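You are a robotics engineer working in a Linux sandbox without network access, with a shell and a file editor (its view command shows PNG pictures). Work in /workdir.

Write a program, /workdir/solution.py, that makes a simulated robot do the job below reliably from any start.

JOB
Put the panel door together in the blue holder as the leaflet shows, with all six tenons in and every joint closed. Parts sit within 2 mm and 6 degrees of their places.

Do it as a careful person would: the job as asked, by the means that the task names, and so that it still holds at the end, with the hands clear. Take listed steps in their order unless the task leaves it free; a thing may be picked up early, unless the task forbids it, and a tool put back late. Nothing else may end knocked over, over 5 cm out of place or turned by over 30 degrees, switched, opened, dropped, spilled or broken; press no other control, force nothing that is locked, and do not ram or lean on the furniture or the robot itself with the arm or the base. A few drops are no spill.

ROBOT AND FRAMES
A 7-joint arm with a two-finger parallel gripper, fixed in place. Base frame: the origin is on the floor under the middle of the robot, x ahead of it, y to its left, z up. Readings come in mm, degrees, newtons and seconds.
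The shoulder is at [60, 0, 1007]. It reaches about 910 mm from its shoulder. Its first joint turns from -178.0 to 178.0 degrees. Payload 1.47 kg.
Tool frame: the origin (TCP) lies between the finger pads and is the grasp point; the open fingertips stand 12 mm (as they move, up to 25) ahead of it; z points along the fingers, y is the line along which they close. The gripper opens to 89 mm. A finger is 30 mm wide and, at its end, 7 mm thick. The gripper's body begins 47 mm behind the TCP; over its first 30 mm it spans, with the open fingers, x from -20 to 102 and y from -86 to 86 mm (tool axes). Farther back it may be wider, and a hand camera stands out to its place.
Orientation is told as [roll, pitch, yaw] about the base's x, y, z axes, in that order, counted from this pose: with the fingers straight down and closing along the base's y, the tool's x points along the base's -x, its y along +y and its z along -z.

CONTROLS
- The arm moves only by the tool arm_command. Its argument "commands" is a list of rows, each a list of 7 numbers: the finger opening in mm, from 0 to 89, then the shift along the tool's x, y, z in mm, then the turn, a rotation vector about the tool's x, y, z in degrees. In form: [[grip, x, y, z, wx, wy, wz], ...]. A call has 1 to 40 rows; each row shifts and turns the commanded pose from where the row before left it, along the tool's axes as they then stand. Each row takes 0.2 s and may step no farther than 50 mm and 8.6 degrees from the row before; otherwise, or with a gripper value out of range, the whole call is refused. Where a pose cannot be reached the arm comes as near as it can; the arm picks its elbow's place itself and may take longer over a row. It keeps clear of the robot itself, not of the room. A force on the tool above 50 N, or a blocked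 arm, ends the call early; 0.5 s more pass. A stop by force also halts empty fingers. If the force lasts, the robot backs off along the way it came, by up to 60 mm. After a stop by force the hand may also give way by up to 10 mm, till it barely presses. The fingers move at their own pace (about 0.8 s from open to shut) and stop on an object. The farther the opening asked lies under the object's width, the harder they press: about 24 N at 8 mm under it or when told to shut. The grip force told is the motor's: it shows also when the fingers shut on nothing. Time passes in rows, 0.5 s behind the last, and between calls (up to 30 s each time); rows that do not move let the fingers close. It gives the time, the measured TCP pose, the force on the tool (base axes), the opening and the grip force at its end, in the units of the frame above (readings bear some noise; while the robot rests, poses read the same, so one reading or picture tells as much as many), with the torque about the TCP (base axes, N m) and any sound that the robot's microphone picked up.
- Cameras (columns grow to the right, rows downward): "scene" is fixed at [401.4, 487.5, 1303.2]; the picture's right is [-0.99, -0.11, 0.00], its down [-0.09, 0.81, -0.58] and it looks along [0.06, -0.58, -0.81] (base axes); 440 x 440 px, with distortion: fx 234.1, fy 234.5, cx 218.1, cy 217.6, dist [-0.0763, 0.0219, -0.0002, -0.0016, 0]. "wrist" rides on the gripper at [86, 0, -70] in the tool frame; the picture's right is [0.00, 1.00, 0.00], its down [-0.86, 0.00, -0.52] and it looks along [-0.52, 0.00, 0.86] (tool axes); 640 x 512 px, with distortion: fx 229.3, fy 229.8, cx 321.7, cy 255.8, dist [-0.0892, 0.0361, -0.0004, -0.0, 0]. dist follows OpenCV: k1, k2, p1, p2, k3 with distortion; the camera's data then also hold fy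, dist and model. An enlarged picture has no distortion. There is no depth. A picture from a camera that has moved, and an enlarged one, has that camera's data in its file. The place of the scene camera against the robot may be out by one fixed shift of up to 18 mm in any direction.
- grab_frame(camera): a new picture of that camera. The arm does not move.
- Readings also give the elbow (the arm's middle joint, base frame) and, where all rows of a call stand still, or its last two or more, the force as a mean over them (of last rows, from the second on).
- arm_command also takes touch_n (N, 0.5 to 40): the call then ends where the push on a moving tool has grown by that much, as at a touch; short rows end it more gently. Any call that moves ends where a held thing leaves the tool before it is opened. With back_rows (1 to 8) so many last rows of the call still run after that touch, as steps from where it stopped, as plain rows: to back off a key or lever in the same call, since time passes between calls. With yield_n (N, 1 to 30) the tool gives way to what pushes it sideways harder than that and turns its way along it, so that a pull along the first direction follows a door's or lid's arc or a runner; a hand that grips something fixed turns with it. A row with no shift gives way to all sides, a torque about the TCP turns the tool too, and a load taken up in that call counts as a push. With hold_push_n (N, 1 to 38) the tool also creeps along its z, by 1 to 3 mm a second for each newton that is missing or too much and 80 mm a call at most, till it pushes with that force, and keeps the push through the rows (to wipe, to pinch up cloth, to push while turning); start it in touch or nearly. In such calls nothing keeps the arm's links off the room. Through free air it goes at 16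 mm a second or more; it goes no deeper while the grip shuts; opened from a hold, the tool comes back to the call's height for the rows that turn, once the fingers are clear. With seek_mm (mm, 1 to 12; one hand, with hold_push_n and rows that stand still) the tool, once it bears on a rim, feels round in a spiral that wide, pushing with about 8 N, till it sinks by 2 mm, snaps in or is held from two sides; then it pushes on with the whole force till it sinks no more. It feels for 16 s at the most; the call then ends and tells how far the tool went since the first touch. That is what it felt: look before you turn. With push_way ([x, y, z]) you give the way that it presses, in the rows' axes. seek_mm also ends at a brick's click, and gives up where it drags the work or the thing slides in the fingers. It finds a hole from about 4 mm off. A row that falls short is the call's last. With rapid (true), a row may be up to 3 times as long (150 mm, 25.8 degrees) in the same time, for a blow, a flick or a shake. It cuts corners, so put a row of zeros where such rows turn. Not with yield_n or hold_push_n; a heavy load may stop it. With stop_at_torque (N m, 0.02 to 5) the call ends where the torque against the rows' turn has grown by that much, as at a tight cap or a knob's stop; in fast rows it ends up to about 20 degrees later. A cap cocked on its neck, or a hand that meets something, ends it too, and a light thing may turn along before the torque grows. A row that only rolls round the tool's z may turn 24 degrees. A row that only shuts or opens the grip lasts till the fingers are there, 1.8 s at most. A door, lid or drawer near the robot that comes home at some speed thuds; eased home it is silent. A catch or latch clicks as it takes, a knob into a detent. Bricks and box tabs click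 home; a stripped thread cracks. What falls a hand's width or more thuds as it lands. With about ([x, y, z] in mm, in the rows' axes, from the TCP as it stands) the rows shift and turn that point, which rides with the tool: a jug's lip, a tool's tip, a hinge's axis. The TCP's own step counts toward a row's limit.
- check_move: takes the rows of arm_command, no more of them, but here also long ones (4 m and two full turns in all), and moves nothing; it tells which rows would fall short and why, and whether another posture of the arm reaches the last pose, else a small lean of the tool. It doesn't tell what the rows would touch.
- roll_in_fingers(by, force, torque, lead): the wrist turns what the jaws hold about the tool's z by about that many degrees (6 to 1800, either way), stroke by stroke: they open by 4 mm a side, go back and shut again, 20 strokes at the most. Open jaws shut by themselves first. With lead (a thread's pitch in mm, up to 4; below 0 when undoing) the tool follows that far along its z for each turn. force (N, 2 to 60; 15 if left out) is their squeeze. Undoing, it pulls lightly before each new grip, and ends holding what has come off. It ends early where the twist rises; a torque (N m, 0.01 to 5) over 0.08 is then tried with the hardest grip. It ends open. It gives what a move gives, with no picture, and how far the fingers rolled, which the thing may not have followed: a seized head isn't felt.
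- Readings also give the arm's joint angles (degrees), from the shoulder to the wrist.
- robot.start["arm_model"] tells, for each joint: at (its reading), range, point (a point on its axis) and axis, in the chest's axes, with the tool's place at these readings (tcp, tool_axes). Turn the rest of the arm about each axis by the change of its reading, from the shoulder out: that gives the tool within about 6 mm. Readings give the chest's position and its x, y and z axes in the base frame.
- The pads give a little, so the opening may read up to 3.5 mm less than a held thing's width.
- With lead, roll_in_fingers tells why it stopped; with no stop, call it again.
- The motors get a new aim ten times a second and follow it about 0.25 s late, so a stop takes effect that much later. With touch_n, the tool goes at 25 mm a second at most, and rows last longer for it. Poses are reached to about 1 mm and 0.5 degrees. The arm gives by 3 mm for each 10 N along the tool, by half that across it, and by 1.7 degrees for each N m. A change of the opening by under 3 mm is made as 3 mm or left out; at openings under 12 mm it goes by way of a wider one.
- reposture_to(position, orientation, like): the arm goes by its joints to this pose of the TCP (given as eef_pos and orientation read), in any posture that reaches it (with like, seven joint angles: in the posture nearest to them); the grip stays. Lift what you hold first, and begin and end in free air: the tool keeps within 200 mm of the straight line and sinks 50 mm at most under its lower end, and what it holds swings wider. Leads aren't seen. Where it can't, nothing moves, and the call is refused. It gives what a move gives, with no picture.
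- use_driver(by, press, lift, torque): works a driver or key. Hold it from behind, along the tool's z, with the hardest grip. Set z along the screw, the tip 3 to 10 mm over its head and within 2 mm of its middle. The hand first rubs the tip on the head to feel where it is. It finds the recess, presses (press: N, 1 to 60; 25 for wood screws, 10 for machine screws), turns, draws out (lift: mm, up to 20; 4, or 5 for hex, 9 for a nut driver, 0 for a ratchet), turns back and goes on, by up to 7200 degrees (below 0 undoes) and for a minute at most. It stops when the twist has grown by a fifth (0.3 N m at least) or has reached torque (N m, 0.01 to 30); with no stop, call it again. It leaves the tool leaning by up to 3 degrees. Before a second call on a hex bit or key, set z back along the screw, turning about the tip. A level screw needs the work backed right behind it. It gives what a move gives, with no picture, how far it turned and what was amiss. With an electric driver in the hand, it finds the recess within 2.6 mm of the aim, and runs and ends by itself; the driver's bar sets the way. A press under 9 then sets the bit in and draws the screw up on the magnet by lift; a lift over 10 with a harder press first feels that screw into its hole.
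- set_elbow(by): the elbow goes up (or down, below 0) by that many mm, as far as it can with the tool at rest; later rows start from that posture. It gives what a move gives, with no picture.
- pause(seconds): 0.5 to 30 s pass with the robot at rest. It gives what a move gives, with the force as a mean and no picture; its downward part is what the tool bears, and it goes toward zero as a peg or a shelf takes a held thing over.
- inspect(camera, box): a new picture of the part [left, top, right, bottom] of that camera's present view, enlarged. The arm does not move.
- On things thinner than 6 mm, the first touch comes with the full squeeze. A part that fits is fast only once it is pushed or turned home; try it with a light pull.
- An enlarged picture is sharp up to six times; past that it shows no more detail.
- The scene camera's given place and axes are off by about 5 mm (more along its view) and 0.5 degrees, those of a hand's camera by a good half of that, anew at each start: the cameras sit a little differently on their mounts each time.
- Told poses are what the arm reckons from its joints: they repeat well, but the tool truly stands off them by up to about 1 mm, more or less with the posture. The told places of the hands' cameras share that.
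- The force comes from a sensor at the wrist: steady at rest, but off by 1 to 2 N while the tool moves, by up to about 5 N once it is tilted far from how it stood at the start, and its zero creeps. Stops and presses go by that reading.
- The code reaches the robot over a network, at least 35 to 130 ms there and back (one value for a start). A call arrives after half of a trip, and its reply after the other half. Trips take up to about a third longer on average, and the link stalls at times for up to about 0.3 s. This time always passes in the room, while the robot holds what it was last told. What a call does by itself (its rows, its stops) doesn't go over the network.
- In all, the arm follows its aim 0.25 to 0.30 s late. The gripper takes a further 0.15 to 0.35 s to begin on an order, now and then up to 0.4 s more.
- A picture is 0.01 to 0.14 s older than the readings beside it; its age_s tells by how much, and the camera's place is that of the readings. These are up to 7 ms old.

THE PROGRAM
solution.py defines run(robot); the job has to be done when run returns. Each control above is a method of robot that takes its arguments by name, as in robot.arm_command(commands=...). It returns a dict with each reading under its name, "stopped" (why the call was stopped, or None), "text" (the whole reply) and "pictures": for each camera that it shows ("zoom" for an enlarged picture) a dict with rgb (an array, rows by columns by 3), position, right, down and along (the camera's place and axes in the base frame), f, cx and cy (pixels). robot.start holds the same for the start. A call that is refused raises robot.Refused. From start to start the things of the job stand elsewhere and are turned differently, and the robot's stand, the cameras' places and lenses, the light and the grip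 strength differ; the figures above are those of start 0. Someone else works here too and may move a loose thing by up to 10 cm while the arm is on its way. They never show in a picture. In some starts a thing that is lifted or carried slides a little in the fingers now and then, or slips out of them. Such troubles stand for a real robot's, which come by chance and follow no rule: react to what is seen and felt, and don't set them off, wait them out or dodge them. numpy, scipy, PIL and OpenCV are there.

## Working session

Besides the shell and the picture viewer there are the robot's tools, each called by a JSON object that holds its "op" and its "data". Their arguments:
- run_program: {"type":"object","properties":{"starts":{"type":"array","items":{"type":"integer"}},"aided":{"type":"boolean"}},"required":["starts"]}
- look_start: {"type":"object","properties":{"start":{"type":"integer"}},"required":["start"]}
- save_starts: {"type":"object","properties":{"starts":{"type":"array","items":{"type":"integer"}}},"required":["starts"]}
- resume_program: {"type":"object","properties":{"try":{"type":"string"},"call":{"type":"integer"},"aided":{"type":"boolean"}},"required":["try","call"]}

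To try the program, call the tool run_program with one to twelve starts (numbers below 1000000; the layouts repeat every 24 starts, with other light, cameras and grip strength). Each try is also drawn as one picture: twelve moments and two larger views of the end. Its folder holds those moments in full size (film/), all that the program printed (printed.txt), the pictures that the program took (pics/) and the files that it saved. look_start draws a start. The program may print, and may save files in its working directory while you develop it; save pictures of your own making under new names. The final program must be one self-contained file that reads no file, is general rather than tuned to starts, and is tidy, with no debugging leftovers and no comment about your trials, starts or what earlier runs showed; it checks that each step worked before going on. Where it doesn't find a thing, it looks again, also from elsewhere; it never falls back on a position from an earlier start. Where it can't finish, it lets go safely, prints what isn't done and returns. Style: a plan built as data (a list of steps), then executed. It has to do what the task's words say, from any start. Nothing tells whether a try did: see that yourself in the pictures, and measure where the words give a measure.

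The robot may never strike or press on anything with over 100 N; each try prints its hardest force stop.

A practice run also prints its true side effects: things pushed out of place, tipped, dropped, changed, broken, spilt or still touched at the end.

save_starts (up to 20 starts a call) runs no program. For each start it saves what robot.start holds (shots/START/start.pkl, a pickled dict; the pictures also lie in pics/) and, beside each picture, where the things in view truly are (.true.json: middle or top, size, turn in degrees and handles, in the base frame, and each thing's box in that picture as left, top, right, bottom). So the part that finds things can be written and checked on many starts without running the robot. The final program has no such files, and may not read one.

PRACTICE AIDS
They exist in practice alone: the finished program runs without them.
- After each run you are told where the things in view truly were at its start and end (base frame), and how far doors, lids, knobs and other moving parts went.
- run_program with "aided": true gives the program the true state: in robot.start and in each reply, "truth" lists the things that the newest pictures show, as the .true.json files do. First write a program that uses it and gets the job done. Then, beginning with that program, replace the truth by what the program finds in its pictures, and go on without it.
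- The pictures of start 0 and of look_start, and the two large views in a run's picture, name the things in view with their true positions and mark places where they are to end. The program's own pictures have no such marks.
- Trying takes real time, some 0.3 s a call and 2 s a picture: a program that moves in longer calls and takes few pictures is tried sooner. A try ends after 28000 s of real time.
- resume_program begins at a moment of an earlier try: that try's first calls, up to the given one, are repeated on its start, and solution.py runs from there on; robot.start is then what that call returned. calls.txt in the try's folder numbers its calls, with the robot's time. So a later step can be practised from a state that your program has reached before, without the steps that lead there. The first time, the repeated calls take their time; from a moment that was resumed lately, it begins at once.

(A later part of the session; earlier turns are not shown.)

```bash
cd /workdir/dev; cat p8_job.py
```

```text
# ---------------------------------------------------------------- the plan

@dataclass(eq=False)
class Seat:
    """Where a part belongs in the holder's frame, how deep it slides in, and where it enters.

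    A part with a drop is let go that far above its seat, which leaves room for a deeper grip.
    One that sticks higher than its slack is drawn out again, instead of being pressed home.
    On the way in it stops at some depths, is wiggled there if it bears, and may bear with a given push.
    """
    shape: Shape
    pose: np.ndarray
    depth: float
    mouths: list
    drop: float = 0.0
    slack: float = np.inf
    stops: tuple = (3.5, 7.5)
    wiggles: tuple = (1.0, 1.8, 2.6)
    push: float = 6.0


@dataclass
class Step:
    title: str
    seats: list


JOINTS = (-JOINT_SPACING, 0, JOINT_SPACING)
PLAN = [
    Step("lower stile into the holder",
         [Seat(STILE, shift(0, 0, 20), 17.5, [(x, 0, 12) for x in (-150, 150)], slack=3.5)]),
    Step("three tenons into the lower stile",
         [Seat(TENON, shift(x, 0, 39.5), 18.5, [(x, 0, 40)], 5) for x in JOINTS]),
    Step("three rails onto the tenons, grooves inward",
         [Seat(END_RAIL if x else MIDDLE_RAIL, shift(x, 0, 102.5) @ spin(Z * 180 * (x > 0)), 17.5, [(x, 0, 48)])
          for x in JOINTS]),
    Step("two panels down the grooves",
         [Seat(PANEL, shift(x, 0, 101.5), 132.5, [(x + side, 0, 165) for side in (-70, 70)],
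               slack=12, stops=(3, 6, 9, 13), wiggles=(), push=1.5) for x in (-75, 75)]),
    Step("three tenons into the rails",
         [Seat(TENON, shift(x, 0, 164.5), 18.5, [(x, 0, 165)], 6) for x in JOINTS]),
    Step("upper stile onto the tenons",
         [Seat(STILE, shift(0, 0, 185) @ spin(X * 180), 17.5, [(x, 0, 172) for x in (-150, 150)])]),
]


# ---------------------------------------------------------------- doing the job

SEATING_TOLERANCE = 1.5
# Sideways shifts of the aim, along and through the door, for one attempt after another.
PROBES = [(0, 0), (0, 0), (1.7, 0), (-1.7, 0), (0, 1.2), (0, -1.2),
          (1.7, 1.2), (-1.7, -1.2), (1.7, -1.2), (-1.7, 1.2), (3.4, 0), (-3.4, 0)]
SIDEWAYS_STIFFNESS = 6.0
MOST_SETBACKS = 7


class Joiner:
    """Carries out the plan, one part after another."""

    def __init__(self, robot):
        self.arm = Arm(robot)
        self.place = Workplace(self.arm)
        self.camera, self.planner = self.place.camera, self.place.planner
        self.held = self.grasp = self.grip = None
        self.closed_up = False
        self.troubles = (Setback, robot.Refused, ValueError, cv2.error)

    def open_seats(self, step):
        return [seat for seat in step.seats if all(part.seat is not seat for part in self.place.parts)]

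    def loose(self):
        return [part for part in self.place.parts if part.seat is None]

    def fitting(self, shape, pose, seat, obstacles):
        """The best transfer of a part to a seat, or None."""
        if seat.shape is not shape:
            return None
        goal = raised(self.place.holder @ seat.pose, seat.drop)
        return self.planner.transfer(shape, pose, [goal], seat.depth + ENTRY - seat.drop, obstacles)

    def free_spots(self, part, obstacles):
        """Free places on the board for a part, each as the poses that it could take there; the best first."""
        shape, holder = part.shape, self.place.holder
        standing = Boxes(*(values[obstacles.corners()[:, 2].reshape(-1, 8).max(1) > holder[2, 3] - 5]
                           for values in (obstacles.poses, obstacles.halves)))
        if shape is PANEL:
            slots = [holder @ slot for slot in PANEL_SLOTS if not standing.contain(carry(holder @ slot, [Z]))[0]]
            yield slots
            yield [raised(slot, shape.half[0] - shape.half[2]) @ spin(Y * 90) for slot in slots]
            return
        for resting in shape.restings:
            height = BOARD_TOP + np.abs(resting[2, :3]) @ shape.half
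            if height > TRAVEL_HEIGHT / 2:
                continue
            poses = [holder @ shift(x, y, height) @ spin(Z * yaw) @ resting
                     for x in range(-360, 361, 40) for y in range(-200, 81, 20) for yaw in (0, 90)]
            rooms = [shape.hull.at(pose).clearance(standing + shape.hull.at(part.pose), 45)
                     - np.linalg.norm(pose[:2, 3] - self.arm.kinematics.shoulder[:2]) / 100 for pose in poses]
            for index in np.argsort(rooms)[::-1][:12:2]:
                turned = [frame((spin(Z * turn) @ poses[index])[:3, :3], poses[index][:3, 3])
                          for turn in range(0, 360, 45)]
                yield [pose for pose in turned if shape.hull.at(pose).clearance(standing) > 8]

    def parking(self, part, seats):
        """A transfer to a free spot from where the part can go to one of the seats, if any are given."""
        shape, obstacles = part.shape, self.place.obstacles(part)
        for goals in self.free_spots(part, obstacles):
            while goals and (transfer := self.planner.transfer(shape, part.pose, goals, LIFT, obstacles)):
                if not seats or any(self.fitting(shape, transfer.goal, seat, obstacles) for seat in seats):
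                    return transfer
                goals = [goal for goal in goals
                         if not any(np.allclose(goal @ turn, transfer.goal) for turn in shape.symmetries)]
        return None

    def rack_place(self, part, grasp, obstacles):
        """A free place where a panel that is held so can be stood from straight above, or None."""
        goals = [goal @ turn for goals in self.free_spots(part, obstacles) for goal in goals
                 for turn in part.shape.symmetries if lean_of(goal @ turn @ grasp.tool) < 5]
        goals.sort(key=lambda goal: abs(self.arm.kinematics.twist(goal @ grasp.tool)))
        return next((goal for goal in goals if self.planner.reaches(raised(goal @ grasp.tool, LIFT))
                     and self.planner.tightness(goal @ grasp.tool, grasp, obstacles, LIFT) < np.inf), None)

    def advance(self, seats):
        """Fits one part into one of the seats, or moves a part so that this becomes possible."""
        parts = [part for part in self.loose() if any(seat.shape is part.shape for seat in seats)]
        if not parts:
            raise Setback(f"no {seats[0].shape.name} is in sight")
        transfers = [[self.fitting(part.shape, part.pose, seat, self.place.obstacles(part)) for seat in seats]
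                     for part in parts]
        costs = np.array([[transfer.cost if transfer else np.inf for transfer in row] for row in transfers])
        # Awkward seats and awkward parts go first, while there is most room; spare parts may wait.
        pairs = [(column.argmin(), j) for j, column in enumerate(costs.T)]
        if len(parts) <= len(seats) or np.isinf(costs).all():
            pairs += [(i, row.argmin()) for i, row in enumerate(costs)]
        tried = []
        for i, j in sorted(pairs, key=lambda pair: -costs[pair]):
            if transfers[i][j]:
                return self.fit_part(parts[i], transfers[i][j], seats[j])
            if np.isinf(costs[i]).all() and i not in tried:
                tried.append(i)
                if transfer := self.parking(parts[i], seats):
                    return self.park(parts[i], transfer)
        for part, other, seat in itertools.product(parts, self.loose(), seats):
            if other is not part and self.fitting(part.shape, part.pose, seat, self.place.obstacles(part, other)):
                if transfer := self.parking(other, ()):
                    return self.park(other, transfer)
        for part in parts:
            obstacles = self.place.obstacles(part)
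            for scoop in self.planner.scoops(part.shape, part.pose, obstacles):
                if (goal := self.rack_place(part, scoop.grasp, obstacles)) is not None:
                    return self.scoop_up(part, scoop, goal)
            table = OVER_THE_TABLE.at(self.place.holder)
            if drag := self.planner.drag(part.shape, part.pose, obstacles, table):
                self.drag(part, *drag)
                raise Setback(f"the {part.shape.name} had to be dragged to where it can be taken")
        raise Setback(f"no {parts[0].shape.name} can be taken as it lies")

    def drag(self, part, tool, way):
        """Presses lightly on a part with the closed fingertips and draws it along."""
        self.arm.opening = 0.0
        self.place.travel(raised(tool, LIFT))
        self.place.parts.remove(part)
        self.arm.move(raised(tool, -8), 3, touch_n=3)
        pressed = raised(self.arm.aim, -3)
        self.arm.follow([pressed] + straight(pressed, shift(way) @ pressed, 5), touch_n=22)
        self.arm.move(raised(self.arm.aim, LIFT + 5), 10)

    def fit_part(self, part, transfer, seat):
        self.arm.opening = transfer.grasp.opening
        goal = self.place.measure_seat(seat, transfer.tool) @ raised(transfer.goal, -seat.drop)
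        self.pick(part, transfer.grasp)
        felt = self.insert(goal, seat, 12)
        seen = self.release(goal, (0.7, 0.7, 3, 0.7, 0.4, 0.7))[2, 3] - goal[2, 3]
        part.pose, part.seat = goal, seat
        if max(felt - seat.drop, seen) > SEATING_TOLERANCE:
            self.press_home(part)

    def park(self, part, transfer):
        self.pick(part, transfer.grasp)
        self.set_down(transfer.goal)

    def scoop_up(self, part, scoop, goal):
        """Pinches a lying panel at a free edge, swings it up, and stands it in its rack."""
        self.arm.opening = scoop.opening
        self.place.examine(part, scoop.path[0], scoop.grasp.contact)
        # The lower fingertip may brush the ground, so that it surely gets under the edge.
        before, pinch, *swing = raised(part.pose @ scoop.path, -1.5)
        self.place.parts.remove(part)
        self.arm.move(before, 10, touch_n=4)
        self.arm.move(pinch, 5, touch_n=10)
        self.arm.set_fingers(0)
        part.pose = goal
        self.take(part, scoop.grasp, inverse(scoop.grasp.tool), swing + [raised(swing[-1], LIFT)])
        self.measure_grip(knocked=True)
        self.set_down(goal)

    def set_down(self, goal):
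        part, pose = self.held, inverse(self.place.holder) @ goal
        self.insert(goal, Seat(part.shape, pose, 22 if part.shape is PANEL else 13, [pose[:3, 3]]), 4)
        part.pose = levelled(self.release(goal, leeway(part.shape, 1.5)))

    def pick(self, part, grasp):
        self.arm.opening = grasp.opening
        self.place.examine(part, grasp.tool, grasp.contact)
        tool = part.pose @ grasp.tool
        self.place.parts.remove(part)
        self.arm.move(backed(tool, STAND_OFF - 8))
        self.arm.move(tool, 10, touch_n=5)
        if distance(self.arm.tool, tool)[0] < 3:
            self.arm.set_fingers(0)
        if abs(self.arm.gap - grasp.width) > 3:
            self.let_go(grasp.opening)
            raise Setback(f"the {part.shape.name} was missed")
        # The pads centre the part and square it; along them it stays as it stood.
        slide = difference(self.arm.tool, tool) * (1, 0, 1, 0, 1, 0)
        lift = straight(self.arm.aim, raised(self.arm.aim, LIFT), 10)
        self.take(part, grasp, nudge(slide) @ inverse(grasp.tool), lift)

    def take(self, part, grasp, grip, lift):
        """Notes how a part sits in the closed fingers, and lifts it."""
        self.held, self.grasp, self.grip = part, grasp, grip
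        self.place.load = part.shape.hull.at(grip)
        self.arm.follow(lift, touch_n=15)
        self.check_grip()

    def check_grip(self):
        if self.arm.gap < self.grasp.width - 3:
            name = self.held.shape.name
            self.held, self.place.load = None, Boxes()
            raise Setback(f"the {name} slipped out of the fingers")

    def fit_held(self, pose, knocked):
        """Fits the held part in new views, beginning near the pose that it is thought to have."""
        def fits(guesses):
            starts = [axes @ nudge((aside, 0, 0, 0, turn, 0)) @ inverse(axes) @ pose for aside, _, turn, *_ in guesses]
            return [(fit_edges(shape, raised(start, -down), views, spread, axes=axes), doubt)
                    for start, (_, down, _, spread, doubt) in zip(starts, guesses)]

        def best(choices):
            return max(choices, key=lambda choice: choice[0].merit - choice[1])[0]

        shape, closing = self.held.shape, self.arm.tool[:3, 1]
        contact = carry(pose, self.grasp.contact)
        views = [self.camera.zoom(np.r_[[contact], np.clip(
            shape.hull.at(pose).corners(), contact - (70, 70, 140), contact + 70)])]
        if shape is PANEL:
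            corners = carry(pose, CORNERS[CORNERS[:, 1] > 0] * shape.half * (1, 0, 1))
            views += [self.camera.zoom(around(corner, 5))
                      for corner in corners[views[0].sees(corners, shape.hull.grown(-2).at(pose))]]
        level = unit(np.cross(closing, Z))
        axes = frame(np.c_[level, closing, np.cross(level, closing)], contact)
        choices = fits([(0, 0, 0, (0.5, 0.5, 2.5, 0.4, 0.2, 0.3), 0), (0, 12, 0, (0.5, 0.5, 4, 0.4, 0.2, 0.3), 0.1)])
        # A panel is seen edge-on, which hardly tells a small turn from a slide.
        turned = knocked or shape is not PANEL
        if turned:
            choices += fits([(0, 0, 0, (3, 0.5, 3, 0.4, 3, 0.3), 0.03 if knocked else 0.08)])
        if best(choices).merit < 1:
            choices += fits([(aside, down, turn, (4, 0.5, 4, 0.4, 3 if turned else 0.3, 0.3), 0.1)
                             for aside in (0, 14, -14) for down in (0, 11, 22, 33)
                             for turn in ((0, 11, -11) if turned else (0,))])
        return best(choices)

    def measure_grip(self, knocked):
        """Finds how the part sits in the fingers: it may have slid, or have been turned."""
        for _ in range(2):
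            self.check_grip()
            pose = self.arm.tool @ self.grip
            fit = self.fit_held(pose, knocked)
            if fit.support > 0.5:
                self.grip = inverse(self.arm.tool) @ fit.pose
                self.place.load = self.held.shape.hull.at(self.grip)
            if distance(pose, fit.pose)[0] < 8:
                break

    def above(self, goal):
        return (self.arm.tool @ self.grip - goal)[2, 3]

    def lower(self, height, force):
        """Lowers the held part by that much, unless it bears before; tells whether it got there."""
        end = raised(self.arm.aim, -height)
        arrived = self.arm.follow(straight(self.arm.aim, end, 3) + [end] * 2, touch_n=force)
        self.check_grip()
        return arrived

    def wiggle(self, radius):
        """Moves the held part once round a level circle."""
        middle = self.arm.aim
        self.arm.follow([shift(carry(spin(Z * turn), X * radius)) @ middle for turn in range(0, 361, 30)]
                        + [middle] * 3)

    def enters(self, goal, seat):
        """Works the part's end into the mouth in short steps; tells whether it went in."""
        def caught(firmly):
            push, twist = (self.arm.force - force)[2], (self.arm.torque - torque) @ self.arm.tool[:3, 1]
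            # A part that is caught at one end would swing in the fingers long before it pushes hard.
            return push > firmly or (push > 1.5 and abs(twist) > 0.1)

        force, torque = self.arm.force, self.arm.torque
        for inside in seat.stops:
            if not self.lower(self.above(goal) - seat.depth + inside, 10):
                return False
            for radius in seat.wiggles:
                if caught(2.5):
                    self.wiggle(radius)
            if caught(seat.push):
                return False
            aside = (self.arm.force - force) * (1, 1, 0)
            if np.linalg.norm(aside) > 3:
                self.arm.follow([shift(aside / SIDEWAYS_STIFFNESS) @ self.arm.aim] * 3)
        return True

    def insert(self, goal, seat, force):
        """Slides the held part in, feeling about if it meets the rim; returns how far it stays above its goal."""
        def over(pose, height):
            return raised(pose, seat.depth + height) @ inverse(self.grip)

        self.place.travel(self.planner.within_reach(over(goal, HOVER)))
        for attempt, probe in enumerate(PROBES):
            self.measure_grip(knocked=attempt > 0)
            aim = shift(self.place.holder[:3, :2] @ probe) @ goal
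            if self.arm.settle_at(over(aim, 3), carry(self.place.holder, seat.mouths)) and self.enters(goal, seat):
                self.lower(self.above(goal) - (seat.drop or -2 - force / 2), force)
                if self.above(goal) < seat.slack:
                    return self.above(goal)
            self.arm.follow(straight(self.arm.aim, over(aim, ENTRY), 10)
                            + [self.planner.within_reach(over(aim, HOVER / 2))] * 2)
            self.arm.resync()
        raise Setback(f"the {self.held.shape.name} does not go in")

    def let_go(self, opening):
        self.arm.set_fingers(opening)
        self.held, self.place.load = None, Boxes()
        self.arm.move(backed(self.arm.aim), 15)

    def release(self, goal, spread):
        """Lets go of the part and checks that it stays; returns its pose as seen."""
        part = self.held
        self.let_go(self.grasp.opening)
        view = self.camera.zoom(around(carry(goal, self.grasp.contact), min(part.shape.half.max() + 10, 65)))
        fit = fit_edges(part.shape, goal, [view], spread, self.place.screens().grown(-0.3))
        if fit.support < 0.55:
            raise Setback(f"the {part.shape.name} did not stay in place")
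        self.place.parts.append(part)
        return fit.pose

    def press_home(self, part):
        """Presses a part down with the closed fingertips, and feels whether it is in its seat."""
        self.arm.opening = 0.0
        spots = [(x, 0, 0) for x in JOINTS] if part.shape is STILE else [(0, 0, 0)]
        along = self.place.holder[:3, 0]
        for spot in self.place.nearest_first(carry(part.pose, spots) + Z * part.shape.half[2]):
            tools = [touching(spot, heading(along) + side, along[:2] * lean)
                     for lean in range(0, 31, 10) for side in (0, 180)]
            tool = next((tool for tool in tools if self.planner.reaches(raised(tool, 25))), tools[-1])
            self.place.travel(raised(tool, 25))
            self.arm.move(raised(tool, -14), 3, touch_n=20)
            above = (self.arm.tool - tool)[2, 3]
            self.arm.move(raised(tool, 25 + max(0, above)), 15)
            if above > 2 * SEATING_TOLERANCE:
                part.pose, part.seat = raised(part.pose, above), None
                raise Setback(f"the {part.shape.name} does not go home")

    def free_hand(self):
        """Puts a part that is still held back where it came from, or else straight down."""
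        try:
            self.arm.rest()
            self.check_grip()
            part = self.held
            self.set_down(part.pose)
            self.place.parts.remove(part)
        except self.troubles as setback:
            print(f"Setback: {setback}.")
            if self.held:
                self.arm.move(raised(self.arm.aim, -300), 5, touch_n=4)
                self.let_go(self.grasp.opening)

    def next_seats(self):
        """The open seats of the first step that is not done."""
        return next(filter(None, map(self.open_seats, PLAN)), [])

    def take_stock(self):
        """Looks over the table; a part that turns out to be in an open seat counts as fitted."""
        seats = self.next_seats() if self.place.holder is not None else []
        self.place.take_stock([(seat.shape, [seat.pose]) for seat in seats])
        for seat, part in itertools.product(seats, self.loose()):
            for turn in part.shape.symmetries if part.shape is seat.shape else ():
                goal = self.place.holder @ seat.pose @ turn
                if np.all(np.less(distance(goal, part.pose), (2.5, 4))):
                    part.pose, part.seat = goal, seat

    def close_up(self):
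        """Presses the joints shut and looks the door over."""
        self.press_home(next(part for part in self.place.parts if part.seat is PLAN[-1].seats[0]))
        self.closed_up = True
        if self.place.forget_moved(self.place.wide_views(STATIONS[1:4])):
            raise Setback("a part has left the door")

    def work(self):
        """Does the steps in their order, taking stock anew after each setback; returns what is not done."""
        setbacks, stale = Counter(), True
        while self.next_seats() or not self.closed_up:
            try:
                if stale:
                    self.take_stock()
                stale = False
                if self.next_seats():
                    self.advance(self.next_seats())
                else:
                    self.close_up()
            except self.troubles as setback:
                print(f"Setback: {setback}.")
                if self.held:
                    self.free_hand()
                stale, fitted = True, [part for part in self.place.parts if part.seat]
                setbacks[len(fitted)] += 1
                if setbacks[len(fitted)] > MOST_SETBACKS:
                    break
                if setbacks[len(fitted)] % 3 == 0:
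                    # What is believed about the loose parts may be wrong, so they are all sought anew.
                    self.place.parts = fitted
        self.arm.move(self.planner.within_reach(raised(self.arm.aim, 40)), touch_n=10)
        return [step.title for step in PLAN if self.open_seats(step)] + ["closing the joints"] * (not self.closed_up)


def run(robot):
    undone = Joiner(robot).work()
    for title in undone:
        print(f"Not done: {title}.")
    if not undone:
        print("The door is put together.")
```

```bash
cd /workdir/dev; export PYTHONPATH=.:$PYTHONPATH; (timeout 1500 python t8.py > /tmp/t8.txt 2>&1 &); cat p6_plan.py
```

```text
# ---------------------------------------------------------------- planning grasps and routes

# In the holder's frame: the table, and the room beyond its end that the hand keeps out of.
FURNITURE = Boxes.spanning((-460, 1500, -280, 700, -80, TABLE_TOP), (-1500, -515, -190, 700, -80, 135))
OVER_THE_TABLE = Boxes.spanning((-420, 520, -250, 330, TABLE_TOP, 300))
# Where the fingertips may come on each kind of part; the least area for a firm grip, and one that makes it sure.
HOLDS = {
    STILE: ([X * x for x in (0, 25, -25, 50, -50)], 250, 800),
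    END_RAIL: ([Z * z for z in (46, -46, 34, -34, 20, -20)], 200, 850),
    MIDDLE_RAIL: ([Z * z for z in (46, -46, 34, -34, 20, -20)], 200, 850),
    PANEL: ([np.array([x, 0, z]) for x in (0, 30, -30) for z in (46, -46, 60, -60)], 250, 850),
    TENON: ([np.array([x, 0, z]) for x in (0, 4, -4) for z in (9, -9, 5, -5)], 140, 340),
}
# A tenon that lies flat can only be pinched with the fingertips' corners, at these places.
PINCHES = {TENON: [np.array([0, y, z]) for y in (3, -3) for z in (10, -10)]}
PAD = np.array([(x, 0, -z) for x in np.arange(-14, 15, 2) for z in np.arange(3, 37, 2)], float)
FINGER_ROOM = 11.0
STAND_OFF = 55.0
LIFT = 35.0
# A part enters its seat from this far above; it may have slid in the fingers, so it is looked at higher up.
ENTRY, HOVER = 8.0, 40.0


def raised(poses, height):
    return shift(Z * height) @ poses


def backed(tools, length=STAND_OFF):
    return tools @ shift(-Z * length)


@dataclass
class Grasp:
    """The tool's pose and the middle of the contact, both in the part's frame."""
    tool: np.ndarray
    contact: np.ndarray
    width: float
    firm: bool
    cost: float

    @property
    def opening(self):
        return self.width + FINGER_ROOM


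@cache
def grasps_of(shape):
    holds, firm_area, sure_area = HOLDS[shape]
    thin, _, long = np.argsort(shape.half)
    grasps = []
    for axis, side, turn in itertools.product(np.flatnonzero(shape.half < 25), (1, -1), range(0, 360, 15)):
        width, closing = 2 * shape.half[axis], np.eye(3)[axis] * side
        approach = carry(spin(closing * turn), np.eye(3)[thin if axis == long else long])
        axes = np.c_[np.cross(closing, approach), closing, approach]
        tips = [(hold + approach * bite, firm_area) for hold in holds for bite in (-9, -6, -3, 0, 3, 6, 10, 14)]
        tips += [(pinch + axes[:, 0] * corner, 10) for pinch in PINCHES.get(shape, ()) for corner in (0, 15, -15)]
        for tip, least_area in {(tuple(tip * (closing == 0)), area) for tip, area in tips}:
            pad = carry(frame(axes, tip), PAD)
            pad = pad[shape.hull.contain(pad)]
            area, tool = 4 * len(pad), backed(frame(axes, tip), fingertip(width))
            if area > least_area and (HAND_BODY + HAND_CAMERA).at(tool).clearance(shape.hull) > 6:
                cost = 3 * max(0, 1 - area / sure_area) + 0.1 * area / sure_area + 0.8 * (axis != thin)
                grasps.append(Grasp(tool, pad.mean(0), width, area > firm_area and axis != long, cost))
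    return grasps


@dataclass
class Scoop:
    """A grasp of a lying part that begins askew, with one fingertip under an edge.

    The path holds the tool's poses in the part's frame as it lies: before the edge, at the edge,
    and then swinging the part up about its far edge until it lies flat between the pads.
    """
    grasp: Grasp
    opening: float
    path: np.ndarray


@cache
def scoops_of(shape):
    """The ways to scoop up a flat part, those with the deepest bite first."""
    scoops, width = [], 2 * shape.half[1]
    for bite, skew, aside, inward, up, side in itertools.product(
            (22, 16, 11, 7, 4.5), range(10, 56, 5), (0, 25, -25), (Z, -Z, X, -X), (Y, -Y), (1, -1)):
        along = np.cross(up, inward)
        near, far = (inward * shape.half * end - up * width / 2 + along * aside for end in (-1, 1))
        axes = np.c_[along * side, up * side, inward]
        tool = backed(frame(axes, near + inward * bite + up * width / 2), fingertip(width))
        opening = (width + 6.5 + bite * np.sin(np.radians(skew))) / np.cos(np.radians(skew))
        pinch = shift(near) @ spin(along * skew) @ shift(up * (opening - width) / 2 - near) @ tool
        swing = [shift(far - near + carry(spin(along * turn), near - far)) @ pinch
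                 for turn in np.linspace(0, skew, 6)[1:]]
        path = [shift(inward * -(bite + 8)) @ pinch, shift(inward * 4) @ pinch, *swing]
        scoops.append(Scoop(Grasp(tool, near + inward * bite / 2 + up * width / 2, width, True, 0), opening,
                            np.array(path)))
    return scoops


def touching(spot, yaw, lean):
    """The tool's pose in which the lowest edge of the closed fingertips rests on a spot."""
    tool = tool_pose(spot, yaw, lean)
    ends = carry(tool, [(x, y, fingertip(0)) for x, y in oblong(-15, 15, -7, 7)])
    return shift(spot - ends[ends[:, 2] < ends[:, 2].min() + 0.5].mean(0)) @ tool


@dataclass
class Transfer:
    """A way to bring a part to a goal: the grasp, and the part's pose at the goal."""
    grasp: Grasp
    goal: np.ndarray
    cost: float

    @property
    def tool(self):
        return self.goal @ self.grasp.tool


class Planner:
    """Finds poses and paths that the arm can reach and that keep clear of given obstacles."""

    def __init__(self, kinematics):
        self.kinematics = kinematics

    def reaches(self, tools):
        return (self.kinematics.overreach(tools) == 0) & (np.abs(self.kinematics.twist(tools)) < 135)

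    def room(self, tool, carried, obstacles):
        """The clearance of the arm's end, with the boxes that ride on the tool."""
        return (carried.at(tool) + self.kinematics.forearm(tool)).clearance(obstacles)

    def posture_costs(self, shape, pose, rise):
        """For each grasp, how awkward it is to hold a part so; infinite beyond the arm's reach or under the part."""
        grasps, floor = grasps_of(shape), shape.hull.at(pose).corners()[:, 2].min()
        tools = pose @ np.array([grasp.tool for grasp in grasps])
        levers = np.linalg.norm(np.array([grasp.contact for grasp in grasps]) @ pose[:2, :3].T, axis=1)
        costs = ((lean_of(tools) / 35) ** 2 + levers * shape.half.prod() / 1e6
                 + np.abs(self.kinematics.twist(tools)) / 600)
        within = self.reaches(np.array([tools, raised(tools, rise), backed(tools)])).all(0)
        tips = tools[:, 2, 3] + tools[:, 2, 2] * 24 - np.abs(tools[:, 2, 0]) * 15
        return np.where(within & (lean_of(tools) < 62) & (tips > floor), costs, np.inf)

    def tightness(self, tool, grasp, obstacles, rise):
        """The cost of little room for the hand at a grasp, on coming and on leaving."""
        opened, closed = hand_boxes(grasp.opening), hand_boxes(grasp.width)
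        room = np.inf
        for stop, hand in [(tool, opened + closed), (backed(tool, STAND_OFF / 2), opened), (backed(tool), opened),
                           (raised(tool, rise / 2), closed), (raised(tool, rise), closed)]:
            room = min(room, self.room(stop, hand, obstacles))
            if room < (1.5 if grasp.firm else 0.5):
                return np.inf
        return 0.3 * max(0, 7 - room)

    def transfer(self, shape, pose, goals, rise, obstacles):
        """The best transfer of a part to one of the goals, which it enters from `rise` above; or None."""
        grasps = grasps_of(shape)
        goals = [goal @ turn for goal in goals for turn in shape.symmetries]
        costs = (np.array([grasp.cost + 2 * (not grasp.firm) for grasp in grasps])
                 + self.posture_costs(shape, pose, LIFT) / 2
                 + np.array([self.posture_costs(shape, goal, rise) for goal in goals]))
        best, picks = Transfer(None, None, np.inf), {}
        for i, j in zip(*np.unravel_index(np.argsort(costs, axis=None), costs.shape)):
            if costs[i, j] >= best.cost - 0.05:
                break
            if j not in picks:
                picks[j] = self.tightness(pose @ grasps[j].tool, grasps[j], obstacles, LIFT)
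            cost = costs[i, j] + picks[j]
            if cost < best.cost:
                cost += self.tightness(goals[i] @ grasps[j].tool, grasps[j], obstacles, rise)
            if cost < best.cost:
                best = Transfer(grasps[j], goals[i], cost)
        return best if best.grasp else None

    def scoops(self, shape, pose, obstacles):
        """Yields the ways in which a lying panel can be scooped up, the best first."""
        scoops = scoops_of(shape) if shape is PANEL else []
        paths = pose @ np.array([[backed(scoop.path[0]), *scoop.path, raised(scoop.path[-1], 0)]
                                 for scoop in scoops]).reshape(-1, 9, 4, 4)
        paths[:, -1] = raised(paths[:, -1], LIFT)
        for index in np.flatnonzero(self.reaches(paths).all(1) & (lean_of(paths[:, 0]) < 62)):
            hand = hand_boxes(scoops[index].opening)
            if all(self.room(stop, hand, obstacles) > 0.2 for stop in paths[index, [2, 1, 0, 3, 5, 7, 8]]):
                yield scoops[index]

    def can_take(self, shape, pose, obstacles):
        grasps, costs = grasps_of(shape), self.posture_costs(shape, pose, LIFT)
        return sum(self.tightness(pose @ grasps[i].tool, grasps[i], obstacles, LIFT) < np.inf
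                   for i in np.flatnonzero(np.isfinite(costs))[::3]) >= 4 or any(self.scoops(shape, pose, obstacles))

    def fingertip_poses(self, shape, pose):
        """Reachable poses of the closed fingertips on top of a part, the plainest first."""
        up, long = np.argmax(np.abs(pose[2, :3])), np.argmax(shape.half)
        top = np.eye(3)[up] * np.sign(pose[2, up]) * shape.half
        spots = carry(pose, [top + np.eye(3)[long] * shape.half * share * (long != up) for share in (0, 0.6, -0.6)])
        bearing = self.kinematics.bearing(pose[:3, 3])
        tools = [touching(spot, bearing + 180 + twist, carry(spin(Z * (bearing + way)), -Y * lean)[:2])
                 for lean in (0, 20, 35, 50) for spot in spots for way in range(0, 360, 45 if lean else 360)
                 for twist in (0, 45, -45, 90)]
        return [tool for tool in tools if self.reaches(np.array([tool, raised(tool, LIFT)])).all()]

    def drag(self, shape, pose, obstacles, table):
        """Where to press on a part, and which way to drag it, so that it can be taken afterwards; or None."""
        inward = unit((self.kinematics.shoulder - pose[:3, 3]) * (1, 1, 0))
        tools, hand, body = self.fingertip_poses(shape, pose), hand_boxes(0), shape.hull.grown(-2)
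        for length, turn in itertools.product((35, 60, 90, 130), (0, 30, -30, 60, -60, 90, -90, 135, -135, 180)):
            way = carry(spin(Z * turn), inward) * length
            stops = [shift(way * share) for share in np.linspace(0, 1, length // 10 + 1)]
            end = stops[-1] @ pose
            if (table.contain(end[None, :3, 3])[0] and body.at(*stops[1:] @ pose).clearance(obstacles) > 0
                    and self.can_take(shape, end, obstacles)):
                for tool in tools:
                    path = np.array([raised(tool, LIFT), *stops @ tool, raised(stops[-1] @ tool, LIFT)])
                    if self.reaches(path).all() and all(self.room(stop, hand, obstacles) > 3 for stop in path):
                        return tool, way
        return None

    def within_reach(self, pose):
        """The pose, brought towards the robot or away from it until the arm can take it."""
        inward = unit((self.kinematics.shoulder - pose[:3, 3]) * (1, 1, 0))
        too_far = self.kinematics.overreach(pose) > 0
        for _ in range(60):
            if self.kinematics.overreach(pose) == 0:
                break
            pose = shift(inward * (6 if too_far else -6)) @ pose
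        return pose

    def route(self, start, end, carried, obstacles, least_height):
        """The lowest path from one pose to another that keeps well clear, or None."""
        def clear(poses, margin):
            return all(self.room(pose, carried, obstacles) >= margin for pose in poses)

        rooms = np.array([self.room(pose, carried, obstacles) for pose in (start, end)])
        for (margin, snug), rise in itertools.product(((24, 6), (24, 2.5), (10, 2.5), (8, 0.5)), range(0, 330, 20)):
            leaving, coming = np.minimum(rooms - 0.5, snug)
            height = max(min(start[2, 3], end[2, 3]), least_height) + rise
            first, last = (self.within_reach(raised(pose, max(0, height - pose[2, 3]))) for pose in (start, end))
            if not clear([first, last], margin):
                continue
            across = [self.within_reach(pose) for pose in self.kinematics.sweep(first, last)]
            finely = [pose for pair in zip([first] + across, across) for pose in straight(*pair, 18)]
            if (clear(straight(start, first, 10), leaving) and clear(straight(last, end, 10), coming)
                    and clear(finely, margin)):
                return straight(start, first) + across + straight(last, end)
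        return None
```

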